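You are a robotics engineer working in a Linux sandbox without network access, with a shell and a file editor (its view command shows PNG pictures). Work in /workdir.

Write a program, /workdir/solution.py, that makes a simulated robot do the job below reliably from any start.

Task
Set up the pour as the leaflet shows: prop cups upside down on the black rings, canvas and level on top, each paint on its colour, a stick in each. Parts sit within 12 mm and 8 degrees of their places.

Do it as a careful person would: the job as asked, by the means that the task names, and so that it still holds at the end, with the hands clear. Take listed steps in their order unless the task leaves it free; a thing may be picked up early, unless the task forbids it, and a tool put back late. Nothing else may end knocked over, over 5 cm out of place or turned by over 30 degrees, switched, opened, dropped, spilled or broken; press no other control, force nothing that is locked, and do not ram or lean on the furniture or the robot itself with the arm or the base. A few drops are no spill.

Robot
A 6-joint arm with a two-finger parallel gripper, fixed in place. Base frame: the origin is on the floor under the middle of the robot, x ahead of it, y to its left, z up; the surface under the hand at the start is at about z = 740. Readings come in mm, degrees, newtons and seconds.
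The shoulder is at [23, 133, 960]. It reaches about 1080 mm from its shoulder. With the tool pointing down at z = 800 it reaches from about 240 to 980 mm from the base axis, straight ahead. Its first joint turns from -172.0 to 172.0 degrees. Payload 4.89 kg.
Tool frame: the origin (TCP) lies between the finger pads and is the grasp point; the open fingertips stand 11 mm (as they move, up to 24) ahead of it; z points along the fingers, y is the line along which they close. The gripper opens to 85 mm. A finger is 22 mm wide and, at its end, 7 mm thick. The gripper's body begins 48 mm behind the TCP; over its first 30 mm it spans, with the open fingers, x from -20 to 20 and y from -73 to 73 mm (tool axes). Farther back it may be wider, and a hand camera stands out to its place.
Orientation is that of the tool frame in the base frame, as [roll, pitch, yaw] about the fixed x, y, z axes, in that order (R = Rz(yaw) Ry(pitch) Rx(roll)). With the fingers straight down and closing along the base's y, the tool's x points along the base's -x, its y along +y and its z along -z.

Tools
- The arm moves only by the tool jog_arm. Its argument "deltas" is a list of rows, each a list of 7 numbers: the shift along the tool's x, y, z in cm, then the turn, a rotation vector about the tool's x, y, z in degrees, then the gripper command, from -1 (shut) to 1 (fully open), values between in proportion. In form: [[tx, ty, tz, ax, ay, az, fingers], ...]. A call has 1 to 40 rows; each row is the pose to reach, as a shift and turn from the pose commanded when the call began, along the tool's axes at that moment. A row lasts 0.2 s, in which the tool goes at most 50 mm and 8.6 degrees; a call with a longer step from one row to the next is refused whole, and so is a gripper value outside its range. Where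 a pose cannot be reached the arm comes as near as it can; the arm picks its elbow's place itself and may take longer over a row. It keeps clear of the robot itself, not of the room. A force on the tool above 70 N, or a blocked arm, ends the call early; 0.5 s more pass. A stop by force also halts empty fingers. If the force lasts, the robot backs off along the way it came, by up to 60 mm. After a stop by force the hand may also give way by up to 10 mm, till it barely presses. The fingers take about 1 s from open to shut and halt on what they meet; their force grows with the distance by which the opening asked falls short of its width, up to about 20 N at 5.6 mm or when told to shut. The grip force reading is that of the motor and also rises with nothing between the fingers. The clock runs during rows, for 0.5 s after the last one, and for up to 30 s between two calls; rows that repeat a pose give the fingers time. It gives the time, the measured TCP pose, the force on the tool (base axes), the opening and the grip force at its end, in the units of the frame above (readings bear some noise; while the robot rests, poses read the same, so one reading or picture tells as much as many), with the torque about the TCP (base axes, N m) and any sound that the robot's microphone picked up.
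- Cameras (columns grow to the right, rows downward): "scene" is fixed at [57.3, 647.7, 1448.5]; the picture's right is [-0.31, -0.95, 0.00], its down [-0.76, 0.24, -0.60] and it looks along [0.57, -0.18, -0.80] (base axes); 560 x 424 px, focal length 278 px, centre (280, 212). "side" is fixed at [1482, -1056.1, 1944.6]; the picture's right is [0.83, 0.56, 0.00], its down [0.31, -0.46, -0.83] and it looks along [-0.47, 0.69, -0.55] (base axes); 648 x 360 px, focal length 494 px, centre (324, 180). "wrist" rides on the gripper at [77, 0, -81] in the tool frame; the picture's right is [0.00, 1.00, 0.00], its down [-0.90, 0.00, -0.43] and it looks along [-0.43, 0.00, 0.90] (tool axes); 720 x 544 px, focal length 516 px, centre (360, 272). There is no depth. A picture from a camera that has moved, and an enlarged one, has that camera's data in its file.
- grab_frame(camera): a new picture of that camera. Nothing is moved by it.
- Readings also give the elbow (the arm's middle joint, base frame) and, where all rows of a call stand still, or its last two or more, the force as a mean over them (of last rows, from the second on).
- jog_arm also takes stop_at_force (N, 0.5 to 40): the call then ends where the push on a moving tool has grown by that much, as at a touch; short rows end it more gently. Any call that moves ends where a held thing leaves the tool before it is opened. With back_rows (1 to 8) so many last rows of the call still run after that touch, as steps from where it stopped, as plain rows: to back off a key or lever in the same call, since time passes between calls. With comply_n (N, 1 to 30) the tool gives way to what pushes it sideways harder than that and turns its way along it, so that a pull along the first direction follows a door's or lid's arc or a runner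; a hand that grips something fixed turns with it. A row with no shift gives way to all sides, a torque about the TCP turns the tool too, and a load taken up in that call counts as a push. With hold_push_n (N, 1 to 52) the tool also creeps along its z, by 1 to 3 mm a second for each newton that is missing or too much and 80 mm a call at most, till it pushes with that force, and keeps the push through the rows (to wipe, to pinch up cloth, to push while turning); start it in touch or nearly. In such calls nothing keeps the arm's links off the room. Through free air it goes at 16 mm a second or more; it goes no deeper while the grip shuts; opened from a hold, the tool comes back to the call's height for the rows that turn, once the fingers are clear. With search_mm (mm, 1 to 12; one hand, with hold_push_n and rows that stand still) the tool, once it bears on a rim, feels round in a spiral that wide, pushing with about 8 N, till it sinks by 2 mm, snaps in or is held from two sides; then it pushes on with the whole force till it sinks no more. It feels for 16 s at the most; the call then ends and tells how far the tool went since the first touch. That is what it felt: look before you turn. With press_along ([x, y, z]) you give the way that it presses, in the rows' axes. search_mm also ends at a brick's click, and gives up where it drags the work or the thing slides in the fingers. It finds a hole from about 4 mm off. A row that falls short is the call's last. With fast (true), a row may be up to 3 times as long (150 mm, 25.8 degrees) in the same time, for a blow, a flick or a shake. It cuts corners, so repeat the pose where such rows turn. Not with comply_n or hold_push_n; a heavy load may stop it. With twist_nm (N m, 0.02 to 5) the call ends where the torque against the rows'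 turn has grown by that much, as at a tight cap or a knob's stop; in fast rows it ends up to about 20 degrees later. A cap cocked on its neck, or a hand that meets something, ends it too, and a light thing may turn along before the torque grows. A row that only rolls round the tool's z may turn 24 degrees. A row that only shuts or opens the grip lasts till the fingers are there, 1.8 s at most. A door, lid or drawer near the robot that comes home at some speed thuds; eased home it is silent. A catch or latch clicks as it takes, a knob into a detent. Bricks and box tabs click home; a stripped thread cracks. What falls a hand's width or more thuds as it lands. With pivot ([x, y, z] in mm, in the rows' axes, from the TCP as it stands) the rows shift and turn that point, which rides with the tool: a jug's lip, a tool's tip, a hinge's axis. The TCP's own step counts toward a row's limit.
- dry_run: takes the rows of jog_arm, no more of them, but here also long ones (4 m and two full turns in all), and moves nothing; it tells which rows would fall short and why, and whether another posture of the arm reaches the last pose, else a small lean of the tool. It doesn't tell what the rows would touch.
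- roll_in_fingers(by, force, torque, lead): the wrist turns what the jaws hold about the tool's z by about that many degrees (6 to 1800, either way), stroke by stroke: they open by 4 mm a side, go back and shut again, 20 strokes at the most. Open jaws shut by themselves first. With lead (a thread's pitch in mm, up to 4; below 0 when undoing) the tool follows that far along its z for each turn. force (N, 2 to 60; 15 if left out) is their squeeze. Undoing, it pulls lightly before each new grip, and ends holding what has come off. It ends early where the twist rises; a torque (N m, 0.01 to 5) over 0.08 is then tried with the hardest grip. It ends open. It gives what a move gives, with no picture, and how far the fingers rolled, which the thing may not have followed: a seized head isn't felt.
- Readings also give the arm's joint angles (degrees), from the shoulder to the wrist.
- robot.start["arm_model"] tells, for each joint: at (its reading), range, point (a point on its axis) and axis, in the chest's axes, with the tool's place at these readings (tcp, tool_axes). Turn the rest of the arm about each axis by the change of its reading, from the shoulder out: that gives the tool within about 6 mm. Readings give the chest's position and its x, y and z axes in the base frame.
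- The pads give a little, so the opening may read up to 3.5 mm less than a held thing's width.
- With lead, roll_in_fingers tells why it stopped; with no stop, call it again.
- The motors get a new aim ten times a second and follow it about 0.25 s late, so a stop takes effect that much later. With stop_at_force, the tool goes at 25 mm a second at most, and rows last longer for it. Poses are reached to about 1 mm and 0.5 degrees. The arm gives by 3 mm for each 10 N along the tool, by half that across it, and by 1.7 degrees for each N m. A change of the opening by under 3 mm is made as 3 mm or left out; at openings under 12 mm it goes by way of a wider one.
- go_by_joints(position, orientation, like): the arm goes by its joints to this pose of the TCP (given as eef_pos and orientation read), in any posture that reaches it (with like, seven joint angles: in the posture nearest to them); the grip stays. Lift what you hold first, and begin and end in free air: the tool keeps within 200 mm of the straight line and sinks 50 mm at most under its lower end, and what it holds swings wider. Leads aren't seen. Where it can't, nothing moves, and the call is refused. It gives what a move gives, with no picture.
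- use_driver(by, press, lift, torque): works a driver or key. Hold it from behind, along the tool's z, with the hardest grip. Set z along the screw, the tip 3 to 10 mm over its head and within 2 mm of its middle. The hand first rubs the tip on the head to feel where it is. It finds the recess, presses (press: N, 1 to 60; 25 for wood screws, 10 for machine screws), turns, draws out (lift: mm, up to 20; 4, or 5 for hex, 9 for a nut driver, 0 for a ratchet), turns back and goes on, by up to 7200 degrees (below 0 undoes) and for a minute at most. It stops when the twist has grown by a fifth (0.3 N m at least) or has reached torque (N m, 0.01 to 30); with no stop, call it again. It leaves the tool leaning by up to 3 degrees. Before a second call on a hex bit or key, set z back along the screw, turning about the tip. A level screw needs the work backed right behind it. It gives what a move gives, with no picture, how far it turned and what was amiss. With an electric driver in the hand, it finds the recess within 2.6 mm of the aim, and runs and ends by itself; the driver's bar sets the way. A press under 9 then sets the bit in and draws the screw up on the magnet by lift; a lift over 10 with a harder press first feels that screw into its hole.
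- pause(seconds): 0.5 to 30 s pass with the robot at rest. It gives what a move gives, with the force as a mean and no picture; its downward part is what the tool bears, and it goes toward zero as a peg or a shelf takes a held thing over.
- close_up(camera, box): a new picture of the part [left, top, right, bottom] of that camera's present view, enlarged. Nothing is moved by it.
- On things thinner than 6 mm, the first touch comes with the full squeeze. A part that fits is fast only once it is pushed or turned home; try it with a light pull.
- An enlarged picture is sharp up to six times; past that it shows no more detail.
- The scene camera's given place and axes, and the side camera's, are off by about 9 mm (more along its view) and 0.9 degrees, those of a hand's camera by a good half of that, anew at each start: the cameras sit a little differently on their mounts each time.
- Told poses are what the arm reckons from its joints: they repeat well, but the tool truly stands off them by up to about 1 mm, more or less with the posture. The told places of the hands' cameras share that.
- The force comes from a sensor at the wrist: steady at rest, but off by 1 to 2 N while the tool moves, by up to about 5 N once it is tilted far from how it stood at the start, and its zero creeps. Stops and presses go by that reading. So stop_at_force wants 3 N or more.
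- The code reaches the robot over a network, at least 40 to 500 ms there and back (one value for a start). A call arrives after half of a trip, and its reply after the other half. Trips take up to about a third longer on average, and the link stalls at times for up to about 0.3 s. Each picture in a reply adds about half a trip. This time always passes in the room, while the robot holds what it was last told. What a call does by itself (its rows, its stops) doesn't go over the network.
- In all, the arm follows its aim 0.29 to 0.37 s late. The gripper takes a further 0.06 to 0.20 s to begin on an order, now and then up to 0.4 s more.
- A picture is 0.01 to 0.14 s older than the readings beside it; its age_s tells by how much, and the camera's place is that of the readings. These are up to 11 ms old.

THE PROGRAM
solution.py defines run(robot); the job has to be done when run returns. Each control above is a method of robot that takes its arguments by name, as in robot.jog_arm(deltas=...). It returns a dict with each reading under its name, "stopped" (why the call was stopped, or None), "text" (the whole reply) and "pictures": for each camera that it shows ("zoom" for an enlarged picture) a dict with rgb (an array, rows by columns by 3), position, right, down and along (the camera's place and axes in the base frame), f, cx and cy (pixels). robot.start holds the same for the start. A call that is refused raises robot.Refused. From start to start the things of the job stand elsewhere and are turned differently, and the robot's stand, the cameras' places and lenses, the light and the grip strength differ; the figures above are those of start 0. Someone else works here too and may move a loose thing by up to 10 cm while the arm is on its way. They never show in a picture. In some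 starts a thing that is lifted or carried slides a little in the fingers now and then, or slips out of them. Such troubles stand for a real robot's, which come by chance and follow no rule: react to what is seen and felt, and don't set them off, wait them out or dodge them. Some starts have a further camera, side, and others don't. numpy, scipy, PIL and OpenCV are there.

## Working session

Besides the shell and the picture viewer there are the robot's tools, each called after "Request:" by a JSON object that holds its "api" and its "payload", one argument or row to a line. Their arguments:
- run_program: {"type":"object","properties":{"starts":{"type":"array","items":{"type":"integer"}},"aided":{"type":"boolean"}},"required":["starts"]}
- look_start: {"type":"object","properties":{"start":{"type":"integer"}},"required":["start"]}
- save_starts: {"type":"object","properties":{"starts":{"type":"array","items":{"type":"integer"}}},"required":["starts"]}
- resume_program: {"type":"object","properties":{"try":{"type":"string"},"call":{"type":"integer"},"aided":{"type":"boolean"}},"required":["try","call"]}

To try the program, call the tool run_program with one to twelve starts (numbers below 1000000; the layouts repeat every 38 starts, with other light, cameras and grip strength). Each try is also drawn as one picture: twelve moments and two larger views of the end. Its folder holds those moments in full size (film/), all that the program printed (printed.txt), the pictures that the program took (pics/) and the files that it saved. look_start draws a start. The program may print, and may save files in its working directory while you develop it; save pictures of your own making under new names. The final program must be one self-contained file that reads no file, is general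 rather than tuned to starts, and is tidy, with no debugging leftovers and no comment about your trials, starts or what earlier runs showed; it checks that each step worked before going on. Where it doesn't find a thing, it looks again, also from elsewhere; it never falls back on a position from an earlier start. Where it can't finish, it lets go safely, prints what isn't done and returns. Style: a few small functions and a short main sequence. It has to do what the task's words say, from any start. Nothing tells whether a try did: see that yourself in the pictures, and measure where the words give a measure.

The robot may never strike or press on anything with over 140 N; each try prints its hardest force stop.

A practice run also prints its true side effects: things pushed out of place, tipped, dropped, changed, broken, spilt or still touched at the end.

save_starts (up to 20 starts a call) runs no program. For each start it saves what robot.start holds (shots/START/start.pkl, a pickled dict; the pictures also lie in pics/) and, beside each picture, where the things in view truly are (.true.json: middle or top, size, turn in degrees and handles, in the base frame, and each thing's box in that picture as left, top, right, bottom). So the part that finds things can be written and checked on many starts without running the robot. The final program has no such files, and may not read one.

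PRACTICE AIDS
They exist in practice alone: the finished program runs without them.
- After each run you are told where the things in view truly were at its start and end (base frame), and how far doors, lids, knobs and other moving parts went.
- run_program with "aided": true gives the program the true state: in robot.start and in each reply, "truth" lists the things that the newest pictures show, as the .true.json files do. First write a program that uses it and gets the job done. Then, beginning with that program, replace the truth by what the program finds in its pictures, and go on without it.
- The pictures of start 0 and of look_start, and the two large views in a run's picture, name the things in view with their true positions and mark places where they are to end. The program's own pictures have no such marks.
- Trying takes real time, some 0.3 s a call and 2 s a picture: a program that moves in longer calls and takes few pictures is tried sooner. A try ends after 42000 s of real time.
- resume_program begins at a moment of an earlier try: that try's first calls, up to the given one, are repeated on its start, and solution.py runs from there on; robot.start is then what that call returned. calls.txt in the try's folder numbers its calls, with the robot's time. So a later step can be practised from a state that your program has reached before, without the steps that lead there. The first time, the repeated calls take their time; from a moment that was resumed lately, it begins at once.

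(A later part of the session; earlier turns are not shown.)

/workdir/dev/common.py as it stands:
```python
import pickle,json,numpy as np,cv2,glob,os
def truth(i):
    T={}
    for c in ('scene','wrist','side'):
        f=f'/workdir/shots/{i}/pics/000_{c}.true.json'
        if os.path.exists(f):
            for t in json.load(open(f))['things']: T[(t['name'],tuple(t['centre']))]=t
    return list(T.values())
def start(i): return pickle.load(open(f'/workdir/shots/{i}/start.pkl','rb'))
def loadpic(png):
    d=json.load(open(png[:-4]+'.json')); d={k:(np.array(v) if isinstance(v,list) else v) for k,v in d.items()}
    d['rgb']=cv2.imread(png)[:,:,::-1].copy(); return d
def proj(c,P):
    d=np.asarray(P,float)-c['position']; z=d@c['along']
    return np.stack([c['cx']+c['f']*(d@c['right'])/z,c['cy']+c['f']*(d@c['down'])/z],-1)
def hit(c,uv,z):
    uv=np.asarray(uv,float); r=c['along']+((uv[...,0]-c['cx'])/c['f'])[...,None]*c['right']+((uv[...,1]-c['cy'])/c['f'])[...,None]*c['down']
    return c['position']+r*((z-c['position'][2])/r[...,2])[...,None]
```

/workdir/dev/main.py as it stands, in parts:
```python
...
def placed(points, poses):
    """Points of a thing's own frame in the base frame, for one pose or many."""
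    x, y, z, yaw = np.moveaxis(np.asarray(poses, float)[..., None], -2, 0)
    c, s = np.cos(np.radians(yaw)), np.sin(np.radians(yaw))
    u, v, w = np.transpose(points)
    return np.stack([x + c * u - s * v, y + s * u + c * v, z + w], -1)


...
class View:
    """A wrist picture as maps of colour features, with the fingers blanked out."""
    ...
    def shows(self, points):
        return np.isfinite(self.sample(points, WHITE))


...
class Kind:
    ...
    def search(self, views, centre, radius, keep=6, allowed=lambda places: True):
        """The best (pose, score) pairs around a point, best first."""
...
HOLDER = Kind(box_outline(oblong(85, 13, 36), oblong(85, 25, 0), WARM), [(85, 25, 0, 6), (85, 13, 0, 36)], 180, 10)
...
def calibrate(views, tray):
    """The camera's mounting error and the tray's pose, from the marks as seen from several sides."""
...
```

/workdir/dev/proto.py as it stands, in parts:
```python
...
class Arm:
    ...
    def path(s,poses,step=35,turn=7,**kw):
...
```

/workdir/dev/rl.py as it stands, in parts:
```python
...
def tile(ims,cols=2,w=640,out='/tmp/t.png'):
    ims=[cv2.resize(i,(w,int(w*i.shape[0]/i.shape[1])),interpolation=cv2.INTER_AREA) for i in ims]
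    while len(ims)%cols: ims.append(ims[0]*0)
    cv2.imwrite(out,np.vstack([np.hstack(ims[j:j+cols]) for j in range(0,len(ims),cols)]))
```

Request:
{"api": "run_program", "payload": {
  "starts": [226,227,228,229,230,231,232,233,234,235,236,237],
  "aided": false
}}

```text
start 226: the program ran to its end; ended at 908 s after 397 calls; force stops 0; side effects: none; picture: runs/061_start226/film.png
truly, at the start (base frame, mm): marked pouring tray middle [475.0, 484.0, 746.0], turned -40.0 degrees; empty prop cup middle [340.0, 747.0, 768.0], turned -40.0 degrees; empty prop cup middle [237.0, 821.0, 768.0], turned -35.0 degrees; empty prop cup middle [481.0, 856.0, 768.0], turned -56.0 degrees; empty prop cup middle [433.0, 933.0, 768.0], turned -40.0 degrees; oblong blank canvas middle [168.0, 687.0, 788.0], turned -33.0 degrees; pocket level middle [486.0, 730.0, 754.0], turned 150.0 degrees; pink banded cup middle [764.0, 130.0, 768.0], turned 105.0 degrees; short stir stick middle [745.0, 341.0, 803.0], turned -42.0 degrees; blue banded cup middle [693.0, 279.0, 768.0], turned -88.0 degrees; short stir stick middle [775.0, 315.0, 803.0], turned -42.0 degrees; purple banded cup middle [933.0, 203.0, 768.0], turned -17.0 degrees; short stir stick middle [803.0, 290.0, 803.0], turned 138.0 degrees; teal banded cup middle [919.0, 380.0, 768.0], turned -167.0 degrees; short stir stick middle [833.0, 264.0, 803.0], turned 138.0 degrees; stick holder middle [789.0, 302.0, 758.0], turned -42.0 degrees
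truly, at the end (base frame, mm): marked pouring tray middle [475.0, 484.0, 746.0], turned -40.0 degrees; empty prop cup middle [311.0, 547.0, 772.0], turned -46.0 degrees; empty prop cup middle [384.0, 635.0, 772.0], turned -49.0 degrees; empty prop cup middle [439.0, 440.0, 772.0], turned 80.0 degrees; empty prop cup middle [512.0, 528.0, 772.0], turned -55.0 degrees; oblong blank canvas middle [412.0, 540.0, 809.0], turned -39.0 degrees; pocket level middle [408.0, 539.0, 831.0], turned -40.0 degrees; pink banded cup middle [575.0, 468.0, 772.0], turned 113.0 degrees; short stir stick middle [521.0, 401.0, 795.0], turned 48.0 degrees; blue banded cup middle [637.0, 416.0, 772.0], turned -110.0 degrees; short stir stick middle [582.0, 350.0, 795.0], turned 51.0 degrees; purple banded cup middle [509.0, 388.0, 772.0], turned 0.0 degrees; short stir stick middle [588.0, 481.0, 795.0], turned 49.0 degrees; teal banded cup middle [570.0, 336.0, 772.0], turned 163.0 degrees; short stir stick middle [648.0, 430.0, 795.0], turned 52.0 degrees; stick holder middle [803.0, 291.0, 758.0], turned -41.0 degrees
The pour is set up.

start 227: the program ran to its end; ended at 884 s after 346 calls; force stops 0; side effects: none; picture: runs/061_start227/film.png
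truly, at the start (base frame, mm): marked pouring tray middle [491.0, 446.0, 746.0], turned -44.0 degrees; empty prop cup middle [308.0, 662.0, 768.0], turned -53.0 degrees; empty prop cup middle [254.0, 740.0, 768.0], turned -26.0 degrees; empty prop cup middle [384.0, 740.0, 768.0], turned -51.0 degrees; empty prop cup middle [350.0, 839.0, 768.0], turned -35.0 degrees; oblong blank canvas middle [186.0, 587.0, 788.0], turned -39.0 degrees; pocket level middle [728.0, 239.0, 754.0], turned -51.0 degrees; pink banded cup middle [518.0, 164.0, 768.0], turned 134.0 degrees; short stir stick middle [777.0, 292.0, 803.0], turned -49.0 degrees; blue banded cup middle [849.0, 438.0, 768.0], turned -48.0 degrees; short stir stick middle [803.0, 262.0, 803.0], turned -49.0 degrees; purple banded cup middle [942.0, 119.0, 768.0], turned -76.0 degrees; short stir stick middle [827.0, 234.0, 803.0], turned 131.0 degrees; teal banded cup middle [784.0, 28.0, 768.0], turned -66.0 degrees; short stir stick middle [854.0, 204.0, 803.0], turned 131.0 degrees
truly, at the end (base frame, mm): marked pouring tray middle [491.0, 446.0, 746.0], turned -44.0 degrees; empty prop cup middle [330.0, 522.0, 772.0], turned -60.0 degrees; empty prop cup middle [409.0, 604.0, 772.0], turned -41.0 degrees; empty prop cup middle [451.0, 407.0, 772.0], turned -66.0 degrees; empty prop cup middle [529.0, 489.0, 772.0], turned -50.0 degrees; oblong blank canvas middle [431.0, 505.0, 809.0], turned -43.0 degrees; pocket level middle [428.0, 506.0, 831.0], turned 136.0 degrees; pink banded cup middle [589.0, 425.0, 772.0], turned 148.0 degrees; short stir stick middle [528.0, 364.0, 795.0], turned 48.0 degrees; blue banded cup middle [648.0, 369.0, 772.0], turned -76.0 degrees; short stir stick middle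 [588.0, 307.0, 794.0], turned 44.0 degrees; purple banded cup middle [516.0, 350.0, 772.0], turned -38.0 degrees; short stir stick middle [601.0, 438.0, 795.0], turned 46.0 degrees; teal banded cup middle [575.0, 294.0, 772.0], turned -75.0 degrees; short stir stick middle [660.0, 382.0, 795.0], turned 44.0 degrees; stick holder middle [818.0, 245.0, 758.0], turned -49.0 degrees
The pour is set up.

start 228: the program ran to its end; ended at 846 s after 384 calls; force stops 0; side effects: none; picture: runs/061_start228/film.png
truly, at the start (base frame, mm): marked pouring tray middle [480.0, 392.0, 746.0], turned -53.0 degrees; empty prop cup middle [351.0, 653.0, 768.0], turned -44.0 degrees; empty prop cup middle [269.0, 738.0, 768.0], turned -51.0 degrees; empty prop cup middle [441.0, 739.0, 768.0], turned -45.0 degrees; empty prop cup middle [406.0, 865.0, 768.0], turned -79.0 degrees; oblong blank canvas middle [248.0, 564.0, 788.0], turned -44.0 degrees; pocket level middle [652.0, 511.0, 754.0], turned 111.0 degrees; pink banded cup middle [930.0, 258.0, 768.0], turned -115.0 degrees; short stir stick middle [765.0, 282.0, 803.0], turned -45.0 degrees; blue banded cup middle [770.0, -38.0, 768.0], turned 178.0 degrees; short stir stick middle [793.0, 254.0, 803.0], turned -45.0 degrees; purple banded cup middle [849.0, 317.0, 768.0], turned -25.0 degrees; short stir stick middle [819.0, 228.0, 803.0], turned 135.0 degrees; teal banded cup middle [797.0, 124.0, 768.0], turned 148.0 degrees; short stir stick middle [847.0, 199.0, 803.0], turned 135.0 degrees; stick holder middle [806.0, 241.0, 758.0], turned -45.0 degrees
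truly, at the end (base frame, mm): marked pouring tray middle [480.0, 392.0, 746.0], turned -53.0 degrees; empty prop cup middle [333.0, 493.0, 772.0], turned -141.0 degrees; empty prop cup middle [424.0, 561.0, 772.0], turned -66.0 degrees; empty prop cup middle [433.0, 360.0, 772.0], turned -42.0 degrees; empty prop cup middle [524.0, 428.0, 772.0], turned -82.0 degrees; oblong blank canvas middle [431.0, 459.0, 809.0], turned -53.0 degrees; pocket level middle [428.0, 460.0, 831.0], turned 127.0 degrees; pink banded cup middle [572.0, 357.0, 772.0], turned -99.0 degrees; short stir stick middle [503.0, 305.0, 795.0], turned 35.0 degrees; blue banded cup middle [621.0, 292.0, 772.0], turned 172.0 degrees; short stir stick middle [552.0, 242.0, 794.0], turned 39.0 degrees; purple banded cup middle [488.0, 294.0, 772.0], turned -13.0 degrees; short stir stick middle [587.0, 367.0, 795.0], turned 36.0 degrees; teal banded cup middle [538.0, 230.0, 772.0], turned 133.0 degrees; short stir stick middle [635.0, 303.0, 795.0], turned 39.0 degrees
The pour is set up.

start 229: the program ran to its end; ended at 757 s after 337 calls; force stops 0; side effects: none; picture: runs/061_start229/film.png
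truly, at the start (base frame, mm): marked pouring tray middle [470.0, 551.0, 746.0], turned -51.0 degrees; empty prop cup middle [509.0, 799.0, 768.0], turned -35.0 degrees; empty prop cup middle [252.0, 894.0, 768.0], turned -35.0 degrees; empty prop cup middle [335.0, 822.0, 768.0], turned -37.0 degrees; empty prop cup middle [330.0, 961.0, 768.0], turned -19.0 degrees; oblong blank canvas middle [227.0, 727.0, 788.0], turned -53.0 degrees; pocket level middle [630.0, 315.0, 754.0], turned -164.0 degrees; pink banded cup middle [764.0, 280.0, 768.0], turned -15.0 degrees; blue banded cup middle [766.0, 547.0, 768.0], turned 171.0 degrees; purple banded cup middle [963.0, 447.0, 768.0], turned 27.0 degrees; teal banded cup middle [776.0, 171.0, 768.0], turned -45.0 degrees
truly, at the end (base frame, mm): marked pouring tray middle [470.0, 551.0, 746.0], turned -51.0 degrees; empty prop cup middle [424.0, 517.0, 772.0], turned -42.0 degrees; empty prop cup middle [409.0, 718.0, 772.0], turned -49.0 degrees; empty prop cup middle [320.0, 647.0, 772.0], turned 9.0 degrees; empty prop cup middle [513.0, 587.0, 772.0], turned -41.0 degrees; oblong blank canvas middle [418.0, 616.0, 809.0], turned -52.0 degrees; pocket level middle [416.0, 617.0, 831.0], turned -51.0 degrees; pink banded cup middle [563.0, 516.0, 772.0], turned 0.0 degrees; short stir stick middle [495.0, 462.0, 794.0], turned 37.0 degrees; blue banded cup middle [614.0, 453.0, 772.0], turned 126.0 degrees; short stir stick middle [546.0, 398.0, 795.0], turned 37.0 degrees; purple banded cup middle [481.0, 451.0, 772.0], turned 52.0 degrees; short stir stick middle [577.0, 527.0, 794.0], turned 40.0 degrees; teal banded cup middle [531.0, 388.0, 772.0], turned -66.0 degrees; short stir stick middle [628.0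, 464.0, 794.0], turned 37.0 degrees
The pour is set up.

start 230: the program ran to its end; ended at 823 s after 343 calls; force stops 0; side effects: none; picture: runs/061_start230/film.png
truly, at the start (base frame, mm): marked pouring tray middle [464.0, 410.0, 746.0], turned -45.0 degrees; empty prop cup middle [476.0, 652.0, 768.0], turned -39.0 degrees; empty prop cup middle [268.0, 715.0, 768.0], turned -43.0 degrees; empty prop cup middle [432.0, 753.0, 768.0], turned -33.0 degrees; empty prop cup middle [338.0, 660.0, 768.0], turned -61.0 degrees; oblong blank canvas middle [209.0, 566.0, 788.0], turned -62.0 degrees; pocket level middle [627.0, 519.0, 754.0], turned -79.0 degrees; pink banded cup middle [714.0, 155.0, 768.0], turned 111.0 degrees; short stir stick middle [799.0, 284.0, 803.0], turned -46.0 degrees; blue banded cup middle [579.0, 114.0, 768.0], turned -109.0 degrees; short stir stick middle [827.0, 255.0, 803.0], turned -46.0 degrees; purple banded cup middle [764.0, 391.0, 768.0], turned -52.0 degrees; short stir stick middle [853.0, 229.0, 803.0], turned 134.0 degrees; teal banded cup middle [926.0, 358.0, 768.0], turned 16.0 degrees; short stir stick middle [880.0, 200.0, 803.0], turned 134.0 degrees
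truly, at the end (base frame, mm): marked pouring tray middle [464.0, 410.0, 746.0], turned -45.0 degrees; empty prop cup middle [422.0, 370.0, 772.0], turned -47.0 degrees; empty prop cup middle [384.0, 569.0, 772.0], turned -45.0 degrees; empty prop cup middle [502.0, 451.0, 772.0], turned -48.0 degrees; empty prop cup middle [303.0, 488.0, 772.0], turned -9.0 degrees; oblong blank canvas middle [406.0, 470.0, 809.0], turned -45.0 degrees; pocket level middle [400.0, 471.0, 831.0], turned -45.0 degrees; pink banded cup middle [562.0, 386.0, 772.0], turned 136.0 degrees; short stir stick middle [501.0, 325.0, 794.0], turned 45.0 degrees; blue banded cup middle [618.0, 329.0, 772.0], turned -125.0 degrees; short stir stick middle [559.0, 269.0, 795.0], turned 44.0 degrees; purple banded cup middle [489.0, 312.0, 772.0], turned -43.0 degrees; short stir stick middle [574.0, 400.0, 794.0], turned 48.0 degrees; teal banded cup middle [546.0, 257.0, 772.0], turned -36.0 degrees; short stir stick middle [631.0, 342.0, 794.0], turned 45.0 degrees
The pour is set up.

start 231: the program ran to its end; ended at 803 s after 341 calls; force stops 0; side effects: none; picture: runs/061_start231/film.png
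truly, at the start (base frame, mm): marked pouring tray middle [467.0, 388.0, 746.0], turned -50.0 degrees; empty prop cup middle [344.0, 661.0, 768.0], turned -64.0 degrees; empty prop cup middle [249.0, 764.0, 768.0], turned -64.0 degrees; empty prop cup middle [434.0, 695.0, 768.0], turned -36.0 degrees; empty prop cup middle [382.0, 774.0, 768.0], turned -31.0 degrees; oblong blank canvas middle [199.0, 593.0, 788.0], turned -53.0 degrees; pocket level middle [738.0, 385.0, 754.0], turned 114.0 degrees; pink banded cup middle [690.0, 64.0, 768.0], turned 175.0 degrees; blue banded cup middle [799.0, 89.0, 768.0], turned 119.0 degrees; purple banded cup middle [694.0, 206.0, 768.0], turned -97.0 degrees; teal banded cup middle [602.0, 120.0, 768.0], turned -120.0 degrees
truly, at the end (base frame, mm): marked pouring tray middle [467.0, 388.0, 746.0], turned -50.0 degrees; empty prop cup middle [315.0, 479.0, 772.0], turned -72.0 degrees; empty prop cup middle [403.0, 554.0, 772.0], turned -86.0 degrees; empty prop cup middle [423.0, 353.0, 772.0], turned -52.0 degrees; empty prop cup middle [509.0, 426.0, 772.0], turned -54.0 degrees; oblong blank canvas middle [414.0, 454.0, 809.0], turned -49.0 degrees; pocket level middle [411.0, 454.0, 831.0], turned 130.0 degrees; pink banded cup middle [562.0, 355.0, 772.0], turned -158.0 degrees; short stir stick middle [498.0, 300.0, 795.0], turned 40.0 degrees; blue banded cup middle [614.0, 295.0, 772.0], turned 104.0 degrees; short stir stick middle [549.0, 239.0, 795.0], turned 38.0 degrees; purple banded cup middle [484.0, 289.0, 772.0], turned -74.0 degrees; short stir stick middle [576.0, 367.0, 795.0], turned 41.0 degrees; teal banded cup middle [535.0, 228.0, 772.0], turned -142.0 degrees; short stir stick middle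 [629.0, 306.0, 795.0], turned 40.0 degrees
The pour is set up.

start 232: the program ran to its end; ended at 756 s after 337 calls; force stops 0; side effects: none; picture: runs/061_start232/film.png
truly, at the start (base frame, mm): marked pouring tray middle [513.0, 402.0, 746.0], turned -47.0 degrees; empty prop cup middle [476.0, 692.0, 768.0], turned -36.0 degrees; empty prop cup middle [346.0, 686.0, 768.0], turned -21.0 degrees; empty prop cup middle [419.0, 753.0, 768.0], turned -66.0 degrees; empty prop cup middle [362.0, 867.0, 768.0], turned -80.0 degrees; oblong blank canvas middle [261.0, 567.0, 788.0], turned -46.0 degrees; pocket level middle [883.0, 326.0, 754.0], turned -44.0 degrees; pink banded cup middle [761.0, 177.0, 768.0], turned -98.0 degrees; short stir stick middle [812.0, 291.0, 803.0], turned -43.0 degrees; blue banded cup middle [776.0, 444.0, 768.0], turned -41.0 degrees; short stir stick middle [841.0, 264.0, 803.0], turned -43.0 degrees; purple banded cup middle [808.0, 14.0, 768.0], turned -52.0 degrees; short stir stick middle [868.0, 239.0, 803.0], turned 137.0 degrees; teal banded cup middle [941.0, 364.0, 768.0], turned 150.0 degrees; short stir stick middle [898.0, 212.0, 803.0], turned 137.0 degrees
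truly, at the end (base frame, mm): marked pouring tray middle [513.0, 402.0, 746.0], turned -47.0 degrees; empty prop cup middle [441.0, 562.0, 772.0], turned -75.0 degrees; empty prop cup middle [358.0, 484.0, 772.0], turned 33.0 degrees; empty prop cup middle [472.0, 364.0, 772.0], turned -83.0 degrees; empty prop cup middle [555.0, 442.0, 772.0], turned -103.0 degrees; oblong blank canvas middle [461.0, 466.0, 809.0], turned -46.0 degrees; pocket level middle [457.0, 463.0, 831.0], turned 133.0 degrees; pink banded cup middle [609.0, 376.0, 772.0], turned -75.0 degrees; short stir stick middle [548.0, 315.0, 795.0], turned 43.0 degrees; blue banded cup middle [665.0, 318.0, 772.0], turned -79.0 degrees; short stir stick middle [603.0, 259.0, 795.0], turned 43.0 degrees; purple banded cup middle [534.0, 304.0, 772.0], turned -37.0 degrees; short stir stick middle [623.0, 387.0, 794.0], turned 42.0 degrees; teal banded cup middle [589.0, 247.0, 772.0], turned 120.0 degrees; short stir stick middle [679.0, 329.0, 795.0], turned 43.0 degrees
The pour is set up.

start 233: the program ran to its end; ended at 927 s after 366 calls; force stops 0; side effects: none; picture: runs/061_start233/film.png
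truly, at the start (base frame, mm): marked pouring tray middle [430.0, 436.0, 746.0], turned -45.0 degrees; empty prop cup middle [438.0, 716.0, 768.0], turned -77.0 degrees; empty prop cup middle [270.0, 734.0, 768.0], turned -79.0 degrees; empty prop cup middle [359.0, 765.0, 768.0], turned -53.0 degrees; empty prop cup middle [386.0, 864.0, 768.0], turned -21.0 degrees; oblong blank canvas middle [189.0, 594.0, 788.0], turned -42.0 degrees; pocket level middle [617.0, 529.0, 754.0], turned 72.0 degrees; pink banded cup middle [670.0, 97.0, 768.0], turned 122.0 degrees; short stir stick middle [745.0, 262.0, 803.0], turned -39.0 degrees; blue banded cup middle [591.0, 160.0, 768.0], turned 164.0 degrees; short stir stick middle [776.0, 236.0, 803.0], turned -39.0 degrees; purple banded cup middle [698.0, 189.0, 768.0], turned -120.0 degrees; short stir stick middle [804.0, 213.0, 803.0], turned 141.0 degrees; teal banded cup middle [775.0, 57.0, 768.0], turned 148.0 degrees; short stir stick middle [835.0, 188.0, 803.0], turned 141.0 degrees; stick holder middle [790.0, 225.0, 758.0], turned -39.0 degrees
truly, at the end (base frame, mm): marked pouring tray middle [430.0, 436.0, 746.0], turned -45.0 degrees; empty prop cup middle [353.0, 599.0, 772.0], turned -69.0 degrees; empty prop cup middle [273.0, 515.0, 772.0], turned -20.0 degrees; empty prop cup middle [387.0, 398.0, 772.0], turned -68.0 degrees; empty prop cup middle [468.0, 478.0, 772.0], turned -34.0 degrees; oblong blank canvas middle [372.0, 496.0, 809.0], turned -44.0 degrees; pocket level middle [371.0, 496.0, 831.0], turned 135.0 degrees; pink banded cup middle [526.0, 412.0, 772.0], turned 150.0 degrees; short stir stick middle [466.0, 353.0, 794.0], turned 45.0 degrees; blue banded cup middle [583.0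, 356.0, 772.0], turned 150.0 degrees; short stir stick middle [520.0, 298.0, 794.0], turned 49.0 degrees; purple banded cup middle [453.0, 340.0, 772.0], turned -97.0 degrees; short stir stick middle [538.0, 425.0, 795.0], turned 45.0 degrees; teal banded cup middle [509.0, 284.0, 772.0], turned 140.0 degrees; short stir stick middle [595.0, 370.0, 795.0], turned 46.0 degrees
The pour is set up.

start 234: the program ran to its end; ended at 735 s after 339 calls; force stops 0; side effects: none; picture: runs/061_start234/film.png
truly, at the start (base frame, mm): marked pouring tray middle [504.0, 372.0, 746.0], turned -41.0 degrees; empty prop cup middle [367.0, 627.0, 768.0], turned -49.0 degrees; empty prop cup middle [308.0, 681.0, 768.0], turned -47.0 degrees; empty prop cup middle [533.0, 696.0, 768.0], turned -17.0 degrees; empty prop cup middle [401.0, 820.0, 768.0], turned -66.0 degrees; oblong blank canvas middle [262.0, 530.0, 788.0], turned -37.0 degrees; pocket level middle [757.0, 454.0, 754.0], turned -21.0 degrees; pink banded cup middle [1006.0, 139.0, 768.0], turned 21.0 degrees; short stir stick middle [791.0, 239.0, 803.0], turned -44.0 degrees; blue banded cup middle [676.0, 132.0, 768.0], turned -151.0 degrees; short stir stick middle [820.0, 211.0, 803.0], turned -44.0 degrees; purple banded cup middle [732.0, 29.0, 768.0], turned -16.0 degrees; short stir stick middle [846.0, 185.0, 803.0], turned 136.0 degrees; teal banded cup middle [835.0, 315.0, 768.0], turned 178.0 degrees; short stir stick middle [875.0, 157.0, 803.0], turned 136.0 degrees; canvas rest block middle [262.0, 530.0, 760.0], turned -37.0 degrees
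truly, at the end (base frame, mm): marked pouring tray middle [504.0, 372.0, 746.0], turned -41.0 degrees; empty prop cup middle [342.0, 439.0, 772.0], turned -168.0 degrees; empty prop cup middle [417.0, 526.0, 772.0], turned -77.0 degrees; empty prop cup middle [466.0, 330.0, 772.0], turned -25.0 degrees; empty prop cup middle [541.0, 416.0, 772.0], turned -87.0 degrees; oblong blank canvas middle [443.0, 429.0, 809.0], turned -41.0 degrees; pocket level middle [441.0, 426.0, 831.0], turned -41.0 degrees; pink banded cup middle [602.0, 354.0, 772.0], turned 80.0 degrees; short stir stick middle [548.0, 289.0, 795.0], turned 50.0 degrees; blue banded cup middle [663.0, 303.0, 772.0], turned -159.0 degrees; short stir stick middle [606.0, 238.0, 795.0], turned 50.0 degrees; purple banded cup middle [535.0, 276.0, 772.0], turned 13.0 degrees; short stir stick middle [615.0, 367.0, 794.0], turned 47.0 degrees; teal banded cup middle [594.0, 224.0, 772.0], turned 158.0 degrees; short stir stick middle [675.0, 316.0, 795.0], turned 49.0 degrees
The pour is set up.

start 235: the program ran to its end; ended at 833 s after 336 calls; force stops 0; side effects: none; picture: runs/061_start235/film.png
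truly, at the start (base frame, mm): marked pouring tray middle [566.0, 506.0, 746.0], turned -47.0 degrees; empty prop cup middle [402.0, 716.0, 768.0], turned -57.0 degrees; empty prop cup middle [333.0, 781.0, 768.0], turned -48.0 degrees; empty prop cup middle [473.0, 820.0, 768.0], turned -18.0 degrees; empty prop cup middle [392.0, 891.0, 768.0], turned -35.0 degrees; oblong blank canvas middle [260.0, 658.0, 788.0], turned -35.0 degrees; pocket level middle [640.0, 661.0, 754.0], turned 128.0 degrees; pink banded cup middle [782.0, 124.0, 768.0], turned -1.0 degrees; blue banded cup middle [899.0, 90.0, 768.0], turned 14.0 degrees; short stir stick middle [872.0, 326.0, 803.0], turned -39.0 degrees; purple banded cup middle [692.0, 222.0, 768.0], turned 120.0 degrees; short stir stick middle [900.0, 303.0, 803.0], turned 141.0 degrees; teal banded cup middle [977.0, 370.0, 768.0], turned -49.0 degrees; short stir stick middle [932.0, 278.0, 803.0], turned 141.0 degrees; canvas rest block middle [260.0, 658.0, 760.0], turned -35.0 degrees
truly, at the end (base frame, mm): marked pouring tray middle [566.0, 506.0, 746.0], turned -47.0 degrees; empty prop cup middle [410.0, 592.0, 772.0], turned -64.0 degrees; empty prop cup middle [495.0, 669.0, 772.0], turned -63.0 degrees; empty prop cup middle [522.0, 469.0, 772.0], turned -34.0 degrees; empty prop cup middle [606.0, 545.0, 772.0], turned -59.0 degrees; oblong blank canvas middle [509.0, 568.0, 809.0], turned -47.0 degrees; pocket level middle [508.0, 569.0, 831.0], turned 133.0 degrees; pink banded cup middle [662.0, 479.0, 772.0], turned 29.0 degrees; short stir stick middle [599.0, 419.0, 795.0], turned 43.0 degrees; blue banded cup middle [716.0, 420.0, 772.0], turned 6.0 degrees; short stir stick middle [655.0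, 359.0, 795.0], turned 42.0 degrees; purple banded cup middle [586.0, 407.0, 772.0], turned 143.0 degrees; short stir stick middle [676.0, 491.0, 794.0], turned 44.0 degrees; teal banded cup middle [641.0, 348.0, 772.0], turned 71.0 degrees; short stir stick middle [729.0, 433.0, 794.0], turned 44.0 degrees
The pour is set up.

start 236: the program ran to its end; ended at 707 s after 336 calls; force stops 0; side effects: none; picture: runs/061_start236/film.png
truly, at the start (base frame, mm): marked pouring tray middle [379.0, 405.0, 746.0], turned -49.0 degrees; empty prop cup middle [245.0, 689.0, 768.0], turned -63.0 degrees; empty prop cup middle [152.0, 770.0, 768.0], turned -48.0 degrees; empty prop cup middle [360.0, 738.0, 768.0], turned -43.0 degrees; empty prop cup middle [295.0, 816.0, 768.0], turned -75.0 degrees; oblong blank canvas middle [128.0, 575.0, 788.0], turned -68.0 degrees; pocket level middle [456.0, 650.0, 754.0], turned -22.0 degrees; pink banded cup middle [672.0, 243.0, 768.0], turned 108.0 degrees; short stir stick middle [663.0, 421.0, 803.0], turned -37.0 degrees; blue banded cup middle [596.0, 131.0, 768.0], turned -1.0 degrees; short stir stick middle [695.0, 397.0, 803.0], turned -37.0 degrees; purple banded cup middle [799.0, 268.0, 768.0], turned 26.0 degrees; short stir stick middle [724.0, 375.0, 803.0], turned 143.0 degrees; teal banded cup middle [790.0, 143.0, 768.0], turned 153.0 degrees; short stir stick middle [756.0, 350.0, 803.0], turned 143.0 degrees; canvas rest block middle [128.0, 575.0, 760.0], turned -68.0 degrees
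truly, at the end (base frame, mm): marked pouring tray middle [379.0, 405.0, 746.0], turned -49.0 degrees; empty prop cup middle [228.0, 495.0, 772.0], turned -25.0 degrees; empty prop cup middle [314.0, 569.0, 772.0], turned -71.0 degrees; empty prop cup middle [335.0, 369.0, 772.0], turned -57.0 degrees; empty prop cup middle [421.0, 444.0, 772.0], turned -97.0 degrees; oblong blank canvas middle [327.0, 467.0, 809.0], turned -48.0 degrees; pocket level middle [325.0, 470.0, 831.0], turned 131.0 degrees; pink banded cup middle [474.0, 375.0, 772.0], turned 122.0 degrees; short stir stick middle [408.0, 318.0, 795.0], turned 41.0 degrees; blue banded cup middle [526.0, 314.0, 772.0], turned -23.0 degrees; short stir stick middle [460.0, 258.0, 795.0], turned 42.0 degrees; purple banded cup middle [395.0, 306.0, 772.0], turned 48.0 degrees; short stir stick middle [488.0, 386.0, 795.0], turned 41.0 degrees; teal banded cup middle [447.0, 246.0, 772.0], turned 139.0 degrees; short stir stick middle [540.0, 326.0, 794.0], turned 41.0 degrees
The pour is set up.

start 237: the program ran to its end; ended at 766 s after 340 calls; force stops 0; side effects: none; picture: runs/061_start237/film.png
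truly, at the start (base frame, mm): marked pouring tray middle [530.0, 375.0, 746.0], turned -54.0 degrees; empty prop cup middle [357.0, 638.0, 768.0], turned -50.0 degrees; empty prop cup middle [317.0, 705.0, 768.0], turned -44.0 degrees; empty prop cup middle [527.0, 667.0, 768.0], turned -54.0 degrees; empty prop cup middle [405.0, 821.0, 768.0], turned -61.0 degrees; oblong blank canvas middle [246.0, 556.0, 788.0], turned -40.0 degrees; pocket level middle [834.0, 390.0, 754.0], turned 115.0 degrees; pink banded cup middle [767.0, 10.0, 768.0], turned 117.0 degrees; blue banded cup middle [676.0, 91.0, 768.0], turned -66.0 degrees; purple banded cup middle [941.0, 290.0, 768.0], turned 99.0 degrees; teal banded cup middle [842.0, 91.0, 768.0], turned 126.0 degrees; canvas rest block middle [246.0, 556.0, 760.0], turned -40.0 degrees
truly, at the end (base frame, mm): marked pouring tray middle [530.0, 375.0, 746.0], turned -54.0 degrees; empty prop cup middle [385.0, 477.0, 772.0], turned -78.0 degrees; empty prop cup middle [477.0, 544.0, 772.0], turned -67.0 degrees; empty prop cup middle [482.0, 343.0, 772.0], turned -67.0 degrees; empty prop cup middle [574.0, 410.0, 772.0], turned -85.0 degrees; oblong blank canvas middle [481.0, 442.0, 809.0], turned -54.0 degrees; pocket level middle [480.0, 444.0, 831.0], turned 126.0 degrees; pink banded cup middle [622.0, 337.0, 772.0], turned 139.0 degrees; short stir stick middle [552.0, 286.0, 795.0], turned 39.0 degrees; blue banded cup middle [669.0, 273.0, 772.0], turned -86.0 degrees; short stir stick middle [599.0, 223.0, 795.0], turned 38.0 degrees; purple banded cup middle [538.0, 275.0, 772.0], turned 143.0 degrees; short stir stick middle [637.0, 347.0, 795.0], turned 34.0 degrees; teal banded cup middle [585.0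, 212.0, 772.0], turned 112.0 degrees; short stir stick middle [683.0, 284.0, 795.0], turned 37.0 degrees
The pour is set up.
```

```bash
cd /workdir && md5sum solution.py dev/main.py runs/061_start226/solution.py; sort -n /tmp/mem.txt | tail -1; cat > dev/meas061.py <<'E'
import numpy as np
# tray(x,y,yaw), 4 props, canvas(x,y,yaw), level(x,y,yaw), pink, blue, purple, teal, 4 sticks
D={226:"475 484 -40 311 547 384 635 439 440 512 528 412 540 -39 408 539 -40 575 468 637 416 509 388 570 336 521 401 582 350 588 481 648 430",
227:"491 446 -44 330 522 409 604 451 407 529 489 431 505 -43 428 506 136 589 425 648 369 516 350 575 294 528 364 588 307 601 438 660 382",
228:"480 392 -53 333 493 424 561 433 360 524 428 431 459 -53 428 460 127 572 357 621 292 488 294 538 230 503 305 552 242 587 367 635 303",
229:"470 551 -51 424 517 409 718 320 647 513 587 418 616 -52 416 617 -51 563 516 614 453 481 451 531 388 495 462 546 398 577 527 628 464",
230:"464 410 -45 422 370 384 569 502 451 303 488 406 470 -45 400 471 -45 562 386 618 329 489 312 546 257 501 325 559 269 574 400 631 342",
231:"467 388 -50 315 479 403 554 423 353 509 426 414 454 -49 411 454 130 562 355 614 295 484 289 535 228 498 300 549 239 576 367 629 306",
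232:"513 402 -47 441 562 358 484 472 364 555 442 461 466 -46 457 463 133 609 376 665 318 534 304 589 247 548 315 603 259 623 387 679 329",
233:"430 436 -45 353 599 273 515 387 398 468 478 372 496 -44 371 496 135 526 412 583 356 453 340 509 284 466 353 520 298 538 425 595 370",
234:"504 372 -41 342 439 417 526 466 330 541 416 443 429 -41 441 426 -41 602 354 663 303 535 276 594 224 548 289 606 238 615 367 675 316",
235:"566 506 -47 410 592 495 669 522 469 606 545 509 568 -47 508 569 133 662 479 716 420 586 407 641 348 599 419 655 359 676 491 729 433",
236:"379 405 -49 228 495 314 569 335 369 421 444 327 467 -48 325 470 131 474 375 526 314 395 306 447 246 408 318 460 258 488 386 540 326",
237:"530 375 -54 385 477 477 544 482 343 574 410 481 442 -54 480 444 126 622 337 669 273 538 275 585 212 552 286 599 223 637 347 683 284"}
RINGS=np.array([(-1.5,-57),(-1.5,57),(-167.5,57),(-167.5,-57)]); SP=np.array([(85.5,52),(165.5,52),(85.5,-52),(165.5,-52)])
w=lambda a:abs((a+90)%180-90)
for k,s in D.items():
    v=np.array(s.split(),float); t,a=v[:2],np.radians(v[2]); R=np.array([[np.cos(a),-np.sin(a)],[np.sin(a),np.cos(a)]]); L=lambda p:(p.reshape(-1,2)-t)@R
    pr=np.linalg.norm(L(v[3:11])[:,None]-RINGS,axis=2); cups=L(v[17:25]); st=np.linalg.norm(L(v[25:33])[:,None]-cups,axis=2)
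    print(k,'props %.1f'%pr.min(0).max(),'canvas %.1f/%d'%(np.linalg.norm(L(v[11:13])-RINGS.mean(0)),w(v[13]-v[2])),'level %.1f/%d'%(np.linalg.norm(L(v[14:16])-RINGS.mean(0)),w(v[16]-v[2])),'paints %.1f'%np.linalg.norm(cups-SP,axis=1).max(),'stick per cup',len(set(st.argmin(1)))==4,'%.0f'%st.min(0).max())
E
python dev/meas061.py; cat dev/grips.py; python dev/grips.py 061
```

```text
0e0b639a3d18e6f3aa2ad741d97b84c0  solution.py
0e0b639a3d18e6f3aa2ad741d97b84c0  dev/main.py
0e0b639a3d18e6f3aa2ad741d97b84c0  runs/061_start226/solution.py
2392
226 props 2.2 canvas 2.4/1 level 2.4/0 paints 2.4 stick per cup True 18
227 props 1.3 canvas 0.8/1 level 2.6/0 paints 1.9 stick per cup True 18
228 props 1.7 canvas 1.9/0 level 1.3/0 paints 2.5 stick per cup True 19
229 props 1.7 canvas 1.4/1 level 0.9/0 paints 3.2 stick per cup True 18
230 props 2.3 canvas 1.8/0 level 4.4/0 paints 1.9 stick per cup True 18
231 props 1.0 canvas 1.8/1 level 2.1/0 paints 1.9 stick per cup True 19
232 props 1.9 canvas 6.0/1 level 1.8/0 paints 1.9 stick per cup True 18
233 props 4.4 canvas 1.8/1 level 0.8/0 paints 2.2 stick per cup True 18
234 props 2.3 canvas 3.2/0 level 1.6/0 paints 1.3 stick per cup True 18
235 props 2.4 canvas 0.7/0 level 1.3/0 paints 1.5 stick per cup True 18
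236 props 2.1 canvas 3.9/1 level 1.9/0 paints 1.3 stick per cup True 18
237 props 1.3 canvas 1.5/0 level 0.7/0 paints 1.5 stick per cup True 18
import sys,glob
for d in sorted(glob.glob('/workdir/runs/%s*'%sys.argv[1])):
    L=[l.split() for l in open(d+'/calls.txt') if l.strip()]
    s=''.join({'jog_arm':'j','grab_frame':'F','pause':'p','dry_run':'d','go_by_joints':'G'}[l[3]] for l in L)
    import re
    groups=[(m.start()+1) for m in re.finditer('p+',s)]
    print(d.split('/')[-1],len(s),'grip events',len(groups),'frames',s.count('F'))
    if len(sys.argv)>2 and d.split('start')[1] in sys.argv[2:]:
        print('   ',re.sub('p+','|',s))
061_start226 397 grip events 34 frames 68
061_start227 346 grip events 31 frames 57
061_start228 384 grip events 36 frames 63
061_start229 337 grip events 29 frames 57
061_start230 343 grip events 29 frames 57
061_start231 341 grip events 28 frames 59
061_start232 337 grip events 28 frames 57
061_start233 366 grip events 33 frames 62
061_start234 339 grip events 28 frames 57
061_start235 336 grip events 28 frames 57
061_start236 336 grip events 27 frames 57
061_start237 340 grip events 29 frames 57
```

View /workdir/runs/061_start226/film.png

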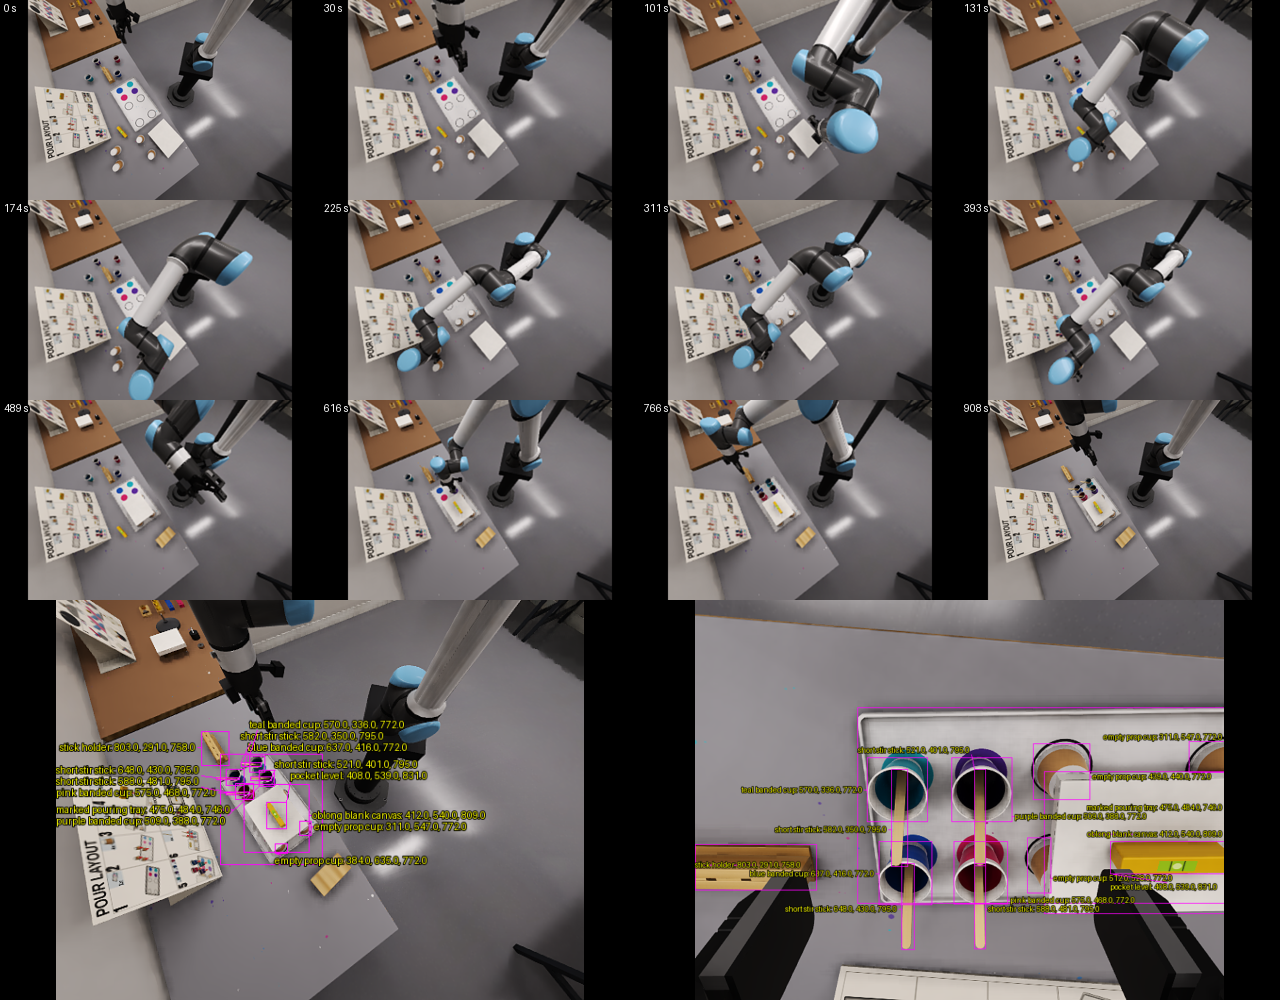

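```bash
cd /workdir && python dev/grips.py 061 226 228 233 235 231 | grep -A1 -E "start(226|228|233|235|231)" | grep -v "^--"; ls runs/061_start226 runs/061_start226/pics | head -20; ls runs/061_start226/pics | wc -l
```

```text
061_start226 397 grip events 34 frames 68
    jjFjFjFjFjFjFjFjFjFjFjFjjFjFjjjjjjFjFjjFjjjj|jjjj|jjjFjFjjFjjjj|jjjj|jjjFjFjjFjjjj|j|j|jjFjFjFjjFjjjj|jjjjj|jjFjFjjFjjFjjjj|jjjj|jjjFjFjjFjjjj|jjjj|jjjFjFjFjGGdjjjjj|jjjjjjjGGjFjFjjFjjj|jjj|jjFjFjjFjjj|jjjj|jjjFjFjFjjFjjjj|jjjj|jjjFjFjjFjjjj|jjjj|jjjFjFjjFjjjj|jjjj|jjjFjFjjFjjjj|jjjj|jjjFjFjjFjjj|jjjjjj|jFjjFjjj|jjjjjj|jFjjFjjj|jjjjjj|jFjjFjjj|jjjjjj|jFjFjFFjj
061_start228 384 grip events 36 frames 63
    jjFjFjFjFjFjFjFjFjFjFjFjjFjFjjjjjjFjFjjFjjjj|jjjj|jjjFjFjjFjjjj|jj|jjjj|jjjFjFjjFjjjj|j|j|jjFjFjjFjjjj|jjjj|jjjFjFjjFjjjj|j|j|jjFjFjjFjjjj|jjjj|jjjFjFjFjGGdjjjjj|jjjjjjjGGjFjFjjFjjj|jjjj|jjjFjFjFjjFjjjj|jj|jjjj|jjjFjFjjFjjjj|jjjj|jjjFjFjjFjjjj|jjjj|jjjFjFjjFjjjj|jj|jjjj|jjjFjFjjFjjj|jjjjjj|jFjjFjjj|jjjjjj|jFjjFjjj|jjjjjj|jFjjFjjj|jjjjjj|jFjFjFFjj
061_start231 341 grip events 28 frames 59
    jjFjFjFjFjFjFjFjFjFjFjFjjFjFjjjjjjFjFjjFjjjj|jjjj|jjjFjFjjFjjjj|jjjj|jjjFjFjjFjjjj|jjjj|jjjFjFjjFjjjj|jj|jjjj|jjjFjFjFjGGdjjjjj|jjjjjjjGGjFjFjjFjjj|jjjj|jjjFjFjFjjFjjjj|jjjj|jjjFjFjjFjjjj|jjjj|jjjFjFjjFjFjjFjjjj|jjjj|jjjFjFjjFjjjj|jjjj|jjjFjFjjFjjj|jjjjjj|jFjjFjjj|jjjjjj|jFjjFjjj|jjjjjj|jFjjFjjj|jjjjjj|jFjFjFFjj
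061_start233 366 grip events 33 frames 62
    jjFjFjFjFjFjFjFjFjFjFjFjjFjFjjjjjjFjFjjFjjjj|jjjj|jjjFjFjjFjjjj|j|j|jjFjFjjFjjjj|j|j|jjFjFjjFjFjjFjjjj|jjjj|jjjFjFjjFjjjj|jjjj|jjjFjFjFjGGdjjjjj|jjjjjjjGGjFjFjjFjjj|jjjj|jjjFjFjFjjFjjjj|jjjj|jjjFjFjjFjjjj|jj|jjjj|jjjFjFjjFjjjj|jj|jjjj|jjjFjFjjFjjjj|jjjj|jjjFjFjjFjjj|jjjjjj|jFjjFjjj|jjjjjj|jFjjFjjj|jjjjjj|jFjjFjjj|jjjjjj|jFjFjFFjj
061_start235 336 grip events 28 frames 57
    jjFjFjFjFjFjFjFjFjFjFjFjjFjFjjjjjjFjFjjFjjjj|jj|jjjj|jjjFjFjjFjjjj|jjjj|jjjFjFjjFjjjj|jjjj|jjjFjFjjFjjjj|jjjj|jjjFjFjFjGGdjjjjj|jjjjjjjGGjFjFjjFjjj|jjjj|jjjFjFjFjjFjjjj|jjjj|jjjFjFjjFjjjj|jjjj|jjjFjFjjFjjjj|jjjj|jjjFjFjjFjjjj|jjjj|jjjFjFjjFjjj|jjjjjj|jFjjFjjj|jjjjjj|jFjjFjjj|jjjjjj|jFjjFjjj|jjjjjj|jFjFjFFjj
runs/061_start226:
calls.txt
film
film.png
pics
printed.txt
solution.py

runs/061_start226/pics:
000_scene.json
000_scene.png
000_side.json
000_side.png
000_wrist.json
000_wrist.png
004_wrist.json
004_wrist.png
006_wrist.json
006_wrist.png
009_wrist.json
142
```

```bash
cd /workdir && python - <<'E'
import glob,re,sys,cv2,numpy as np
sys.path.insert(0,'dev')
from rl import tile
def info(n):
    d='runs/061_start%d'%n; L=[l.split() for l in open(d+'/calls.txt') if l.strip()]
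    s=''.join({'jog_arm':'j','grab_frame':'F','pause':'p','dry_run':'d','go_by_joints':'G'}[l[3]] for l in L)
    F=[i for i,c in enumerate(s) if c=='F']; files=sorted(glob.glob(d+'/pics/*_wrist.png'))[1:]
    assert len(F)==len(files)
    return L,s,F,files
ims=[]
for n in (226,228,233):
    L,s,F,files=info(n)
    for m in re.finditer(r'p(jpjp|jjjp)+p*jjF',s) if 0 else re.finditer(r'(?<=p)(jp+jp+|jjjp+)jjF',s):
        k=F.index(m.end()-1); print(n,m.start()+1,m.group(0),[l[1] for l in L[m.start()-1:m.end()]],files[k])
        im=cv2.imread(files[k]); cv2.putText(im,'%d call %d'%(n,m.end()),(10,40),0,1.2,(0,0,255),3); ims.append(im)
tile(ims,3,520)
E
```

```text
226 89 jpppjppjjF ['235.3', '238.5', '239.6', '240.8', '241.8', '243.3', '244.4', '245.5', '247.2', '249.8', '249.9'] runs/061_start226/pics/119_wrist.png
226 203 jjjppjjF ['514.0', '523.1', '524.9', '526.5', '527.6', '528.7', '530.3', '536.3', '536.4'] runs/061_start226/pics/244_wrist.png
228 93 jpjppjjF ['247.6', '253.9', '255.0', '256.4', '257.5', '258.7', '260.2', '263.2', '263.3'] runs/061_start228/pics/123_wrist.png
228 133 jpppjppjjF ['333.8', '337.4', '338.5', '339.6', '340.7', '342.1', '343.3', '344.4', '346.0', '348.6', '348.7'] runs/061_start228/pics/170_wrist.png
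233 68 jpppjppjjF ['213.5', '215.6', '217.1', '218.5', '219.9', '222.0', '223.4', '224.9', '226.9', '229.8', '230.2'] runs/061_start233/pics/099_wrist.png
233 89 jpppjppjjF ['257.3', '261.2', '262.6', '264.1', '265.5', '267.2', '268.7', '270.1', '272.0', '274.9', '275.3'] runs/061_start233/pics/123_wrist.png
```

View /tmp/t.png

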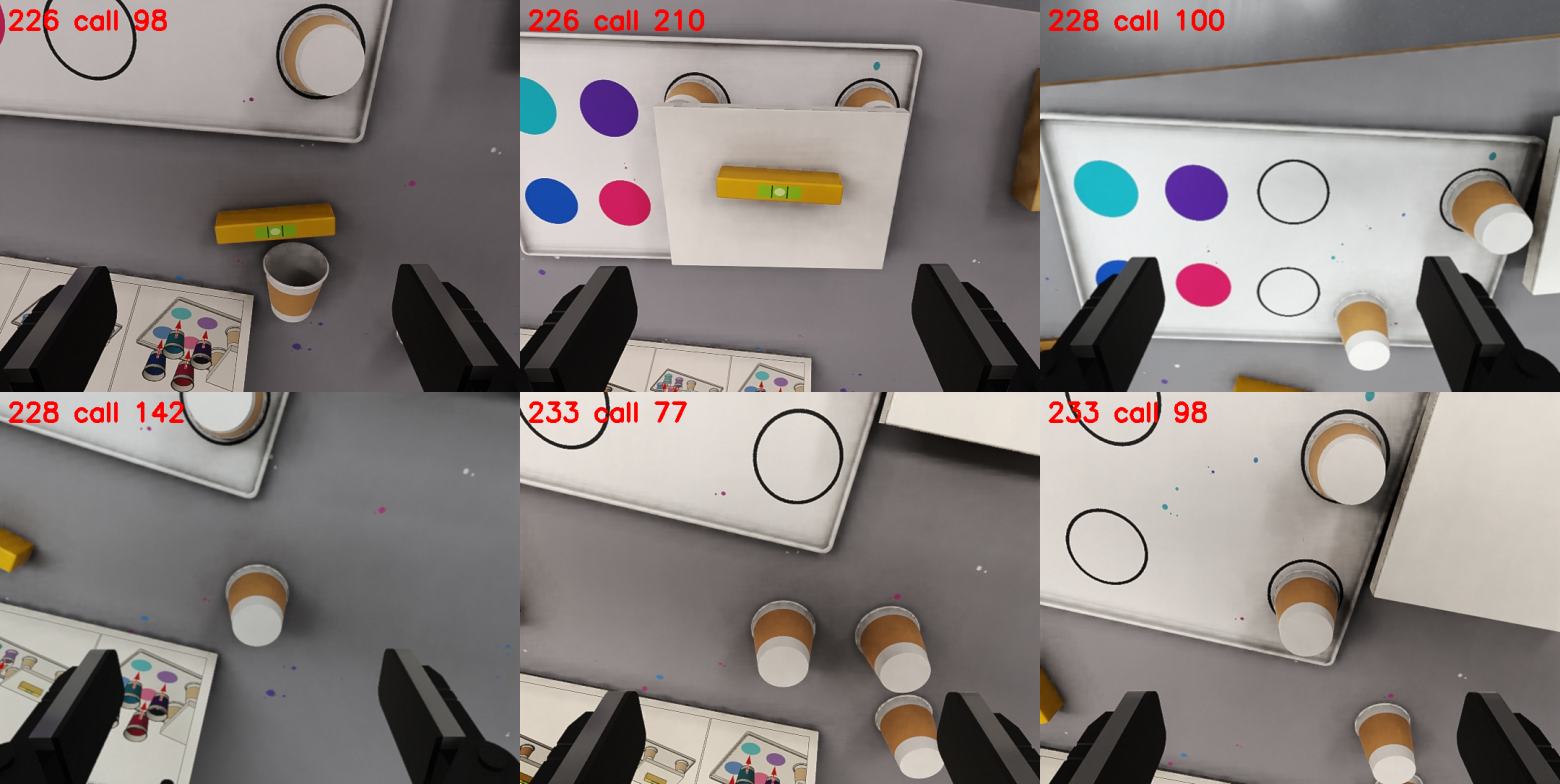

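```bash
cd /workdir && python - <<'E'
import sys; sys.path.insert(0,'dev')
from rl import *
d='runs/061_start226'
L=[l.split() for l in open(d+'/calls.txt') if l.strip()]; F=[(int(l[0]),l[1]) for l in L if l[3]=='grab_frame']
fs=sorted(glob.glob(d+'/pics/*_wrist.png'))[1:]
V=[View(loadpic(f),85,np.zeros(6)) for f in fs[:12]]
m,t=calibrate(V,np.array([475,484,744,-40.]))
pose=np.array([789,302,740,-42.])
for (n,tt),f in zip(F,fs):
    if n<200 and n>30: continue
    v=View(loadpic(f),70,m)
    if v.shows(placed(HOLDER.outline[:,:3],pose)).mean()>.6:
        q,s=HOLDER.search([v],pose,30,2)[0]; print(n,tt,f[-13:],q,'%.2f'%s)
E
```

```text
5 10.2 006_wrist.png [790.3 301.5 740.  138.3] 0.49
17 34.3 021_wrist.png [789.9 301.5 740.  138.4] 0.54
19 38.2 024_wrist.png [790.3 301.6 740.  138.3] 0.55
234 584.2 270_wrist.png [789.7 301.5 740.  138.3] 0.63
255 630.5 292_wrist.png [789.4 301.4 740.  138.2] 0.58
276 675.2 314_wrist.png [789.  301.7 740.  138.7] 0.48
297 719.8 336_wrist.png [789.4 301.3 740.  138.4] 0.59
321 767.3 362_wrist.png [789.7 301.7 740.  138.4] 0.51
339 799.7 380_wrist.png [793.1 299.4 740.  138.4] 0.62
357 832.0 399_wrist.png [793.3 298.9 740.  138.3] 0.67
375 866.7 418_wrist.png [798.4 294.6 740.  138.6] 0.67
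```

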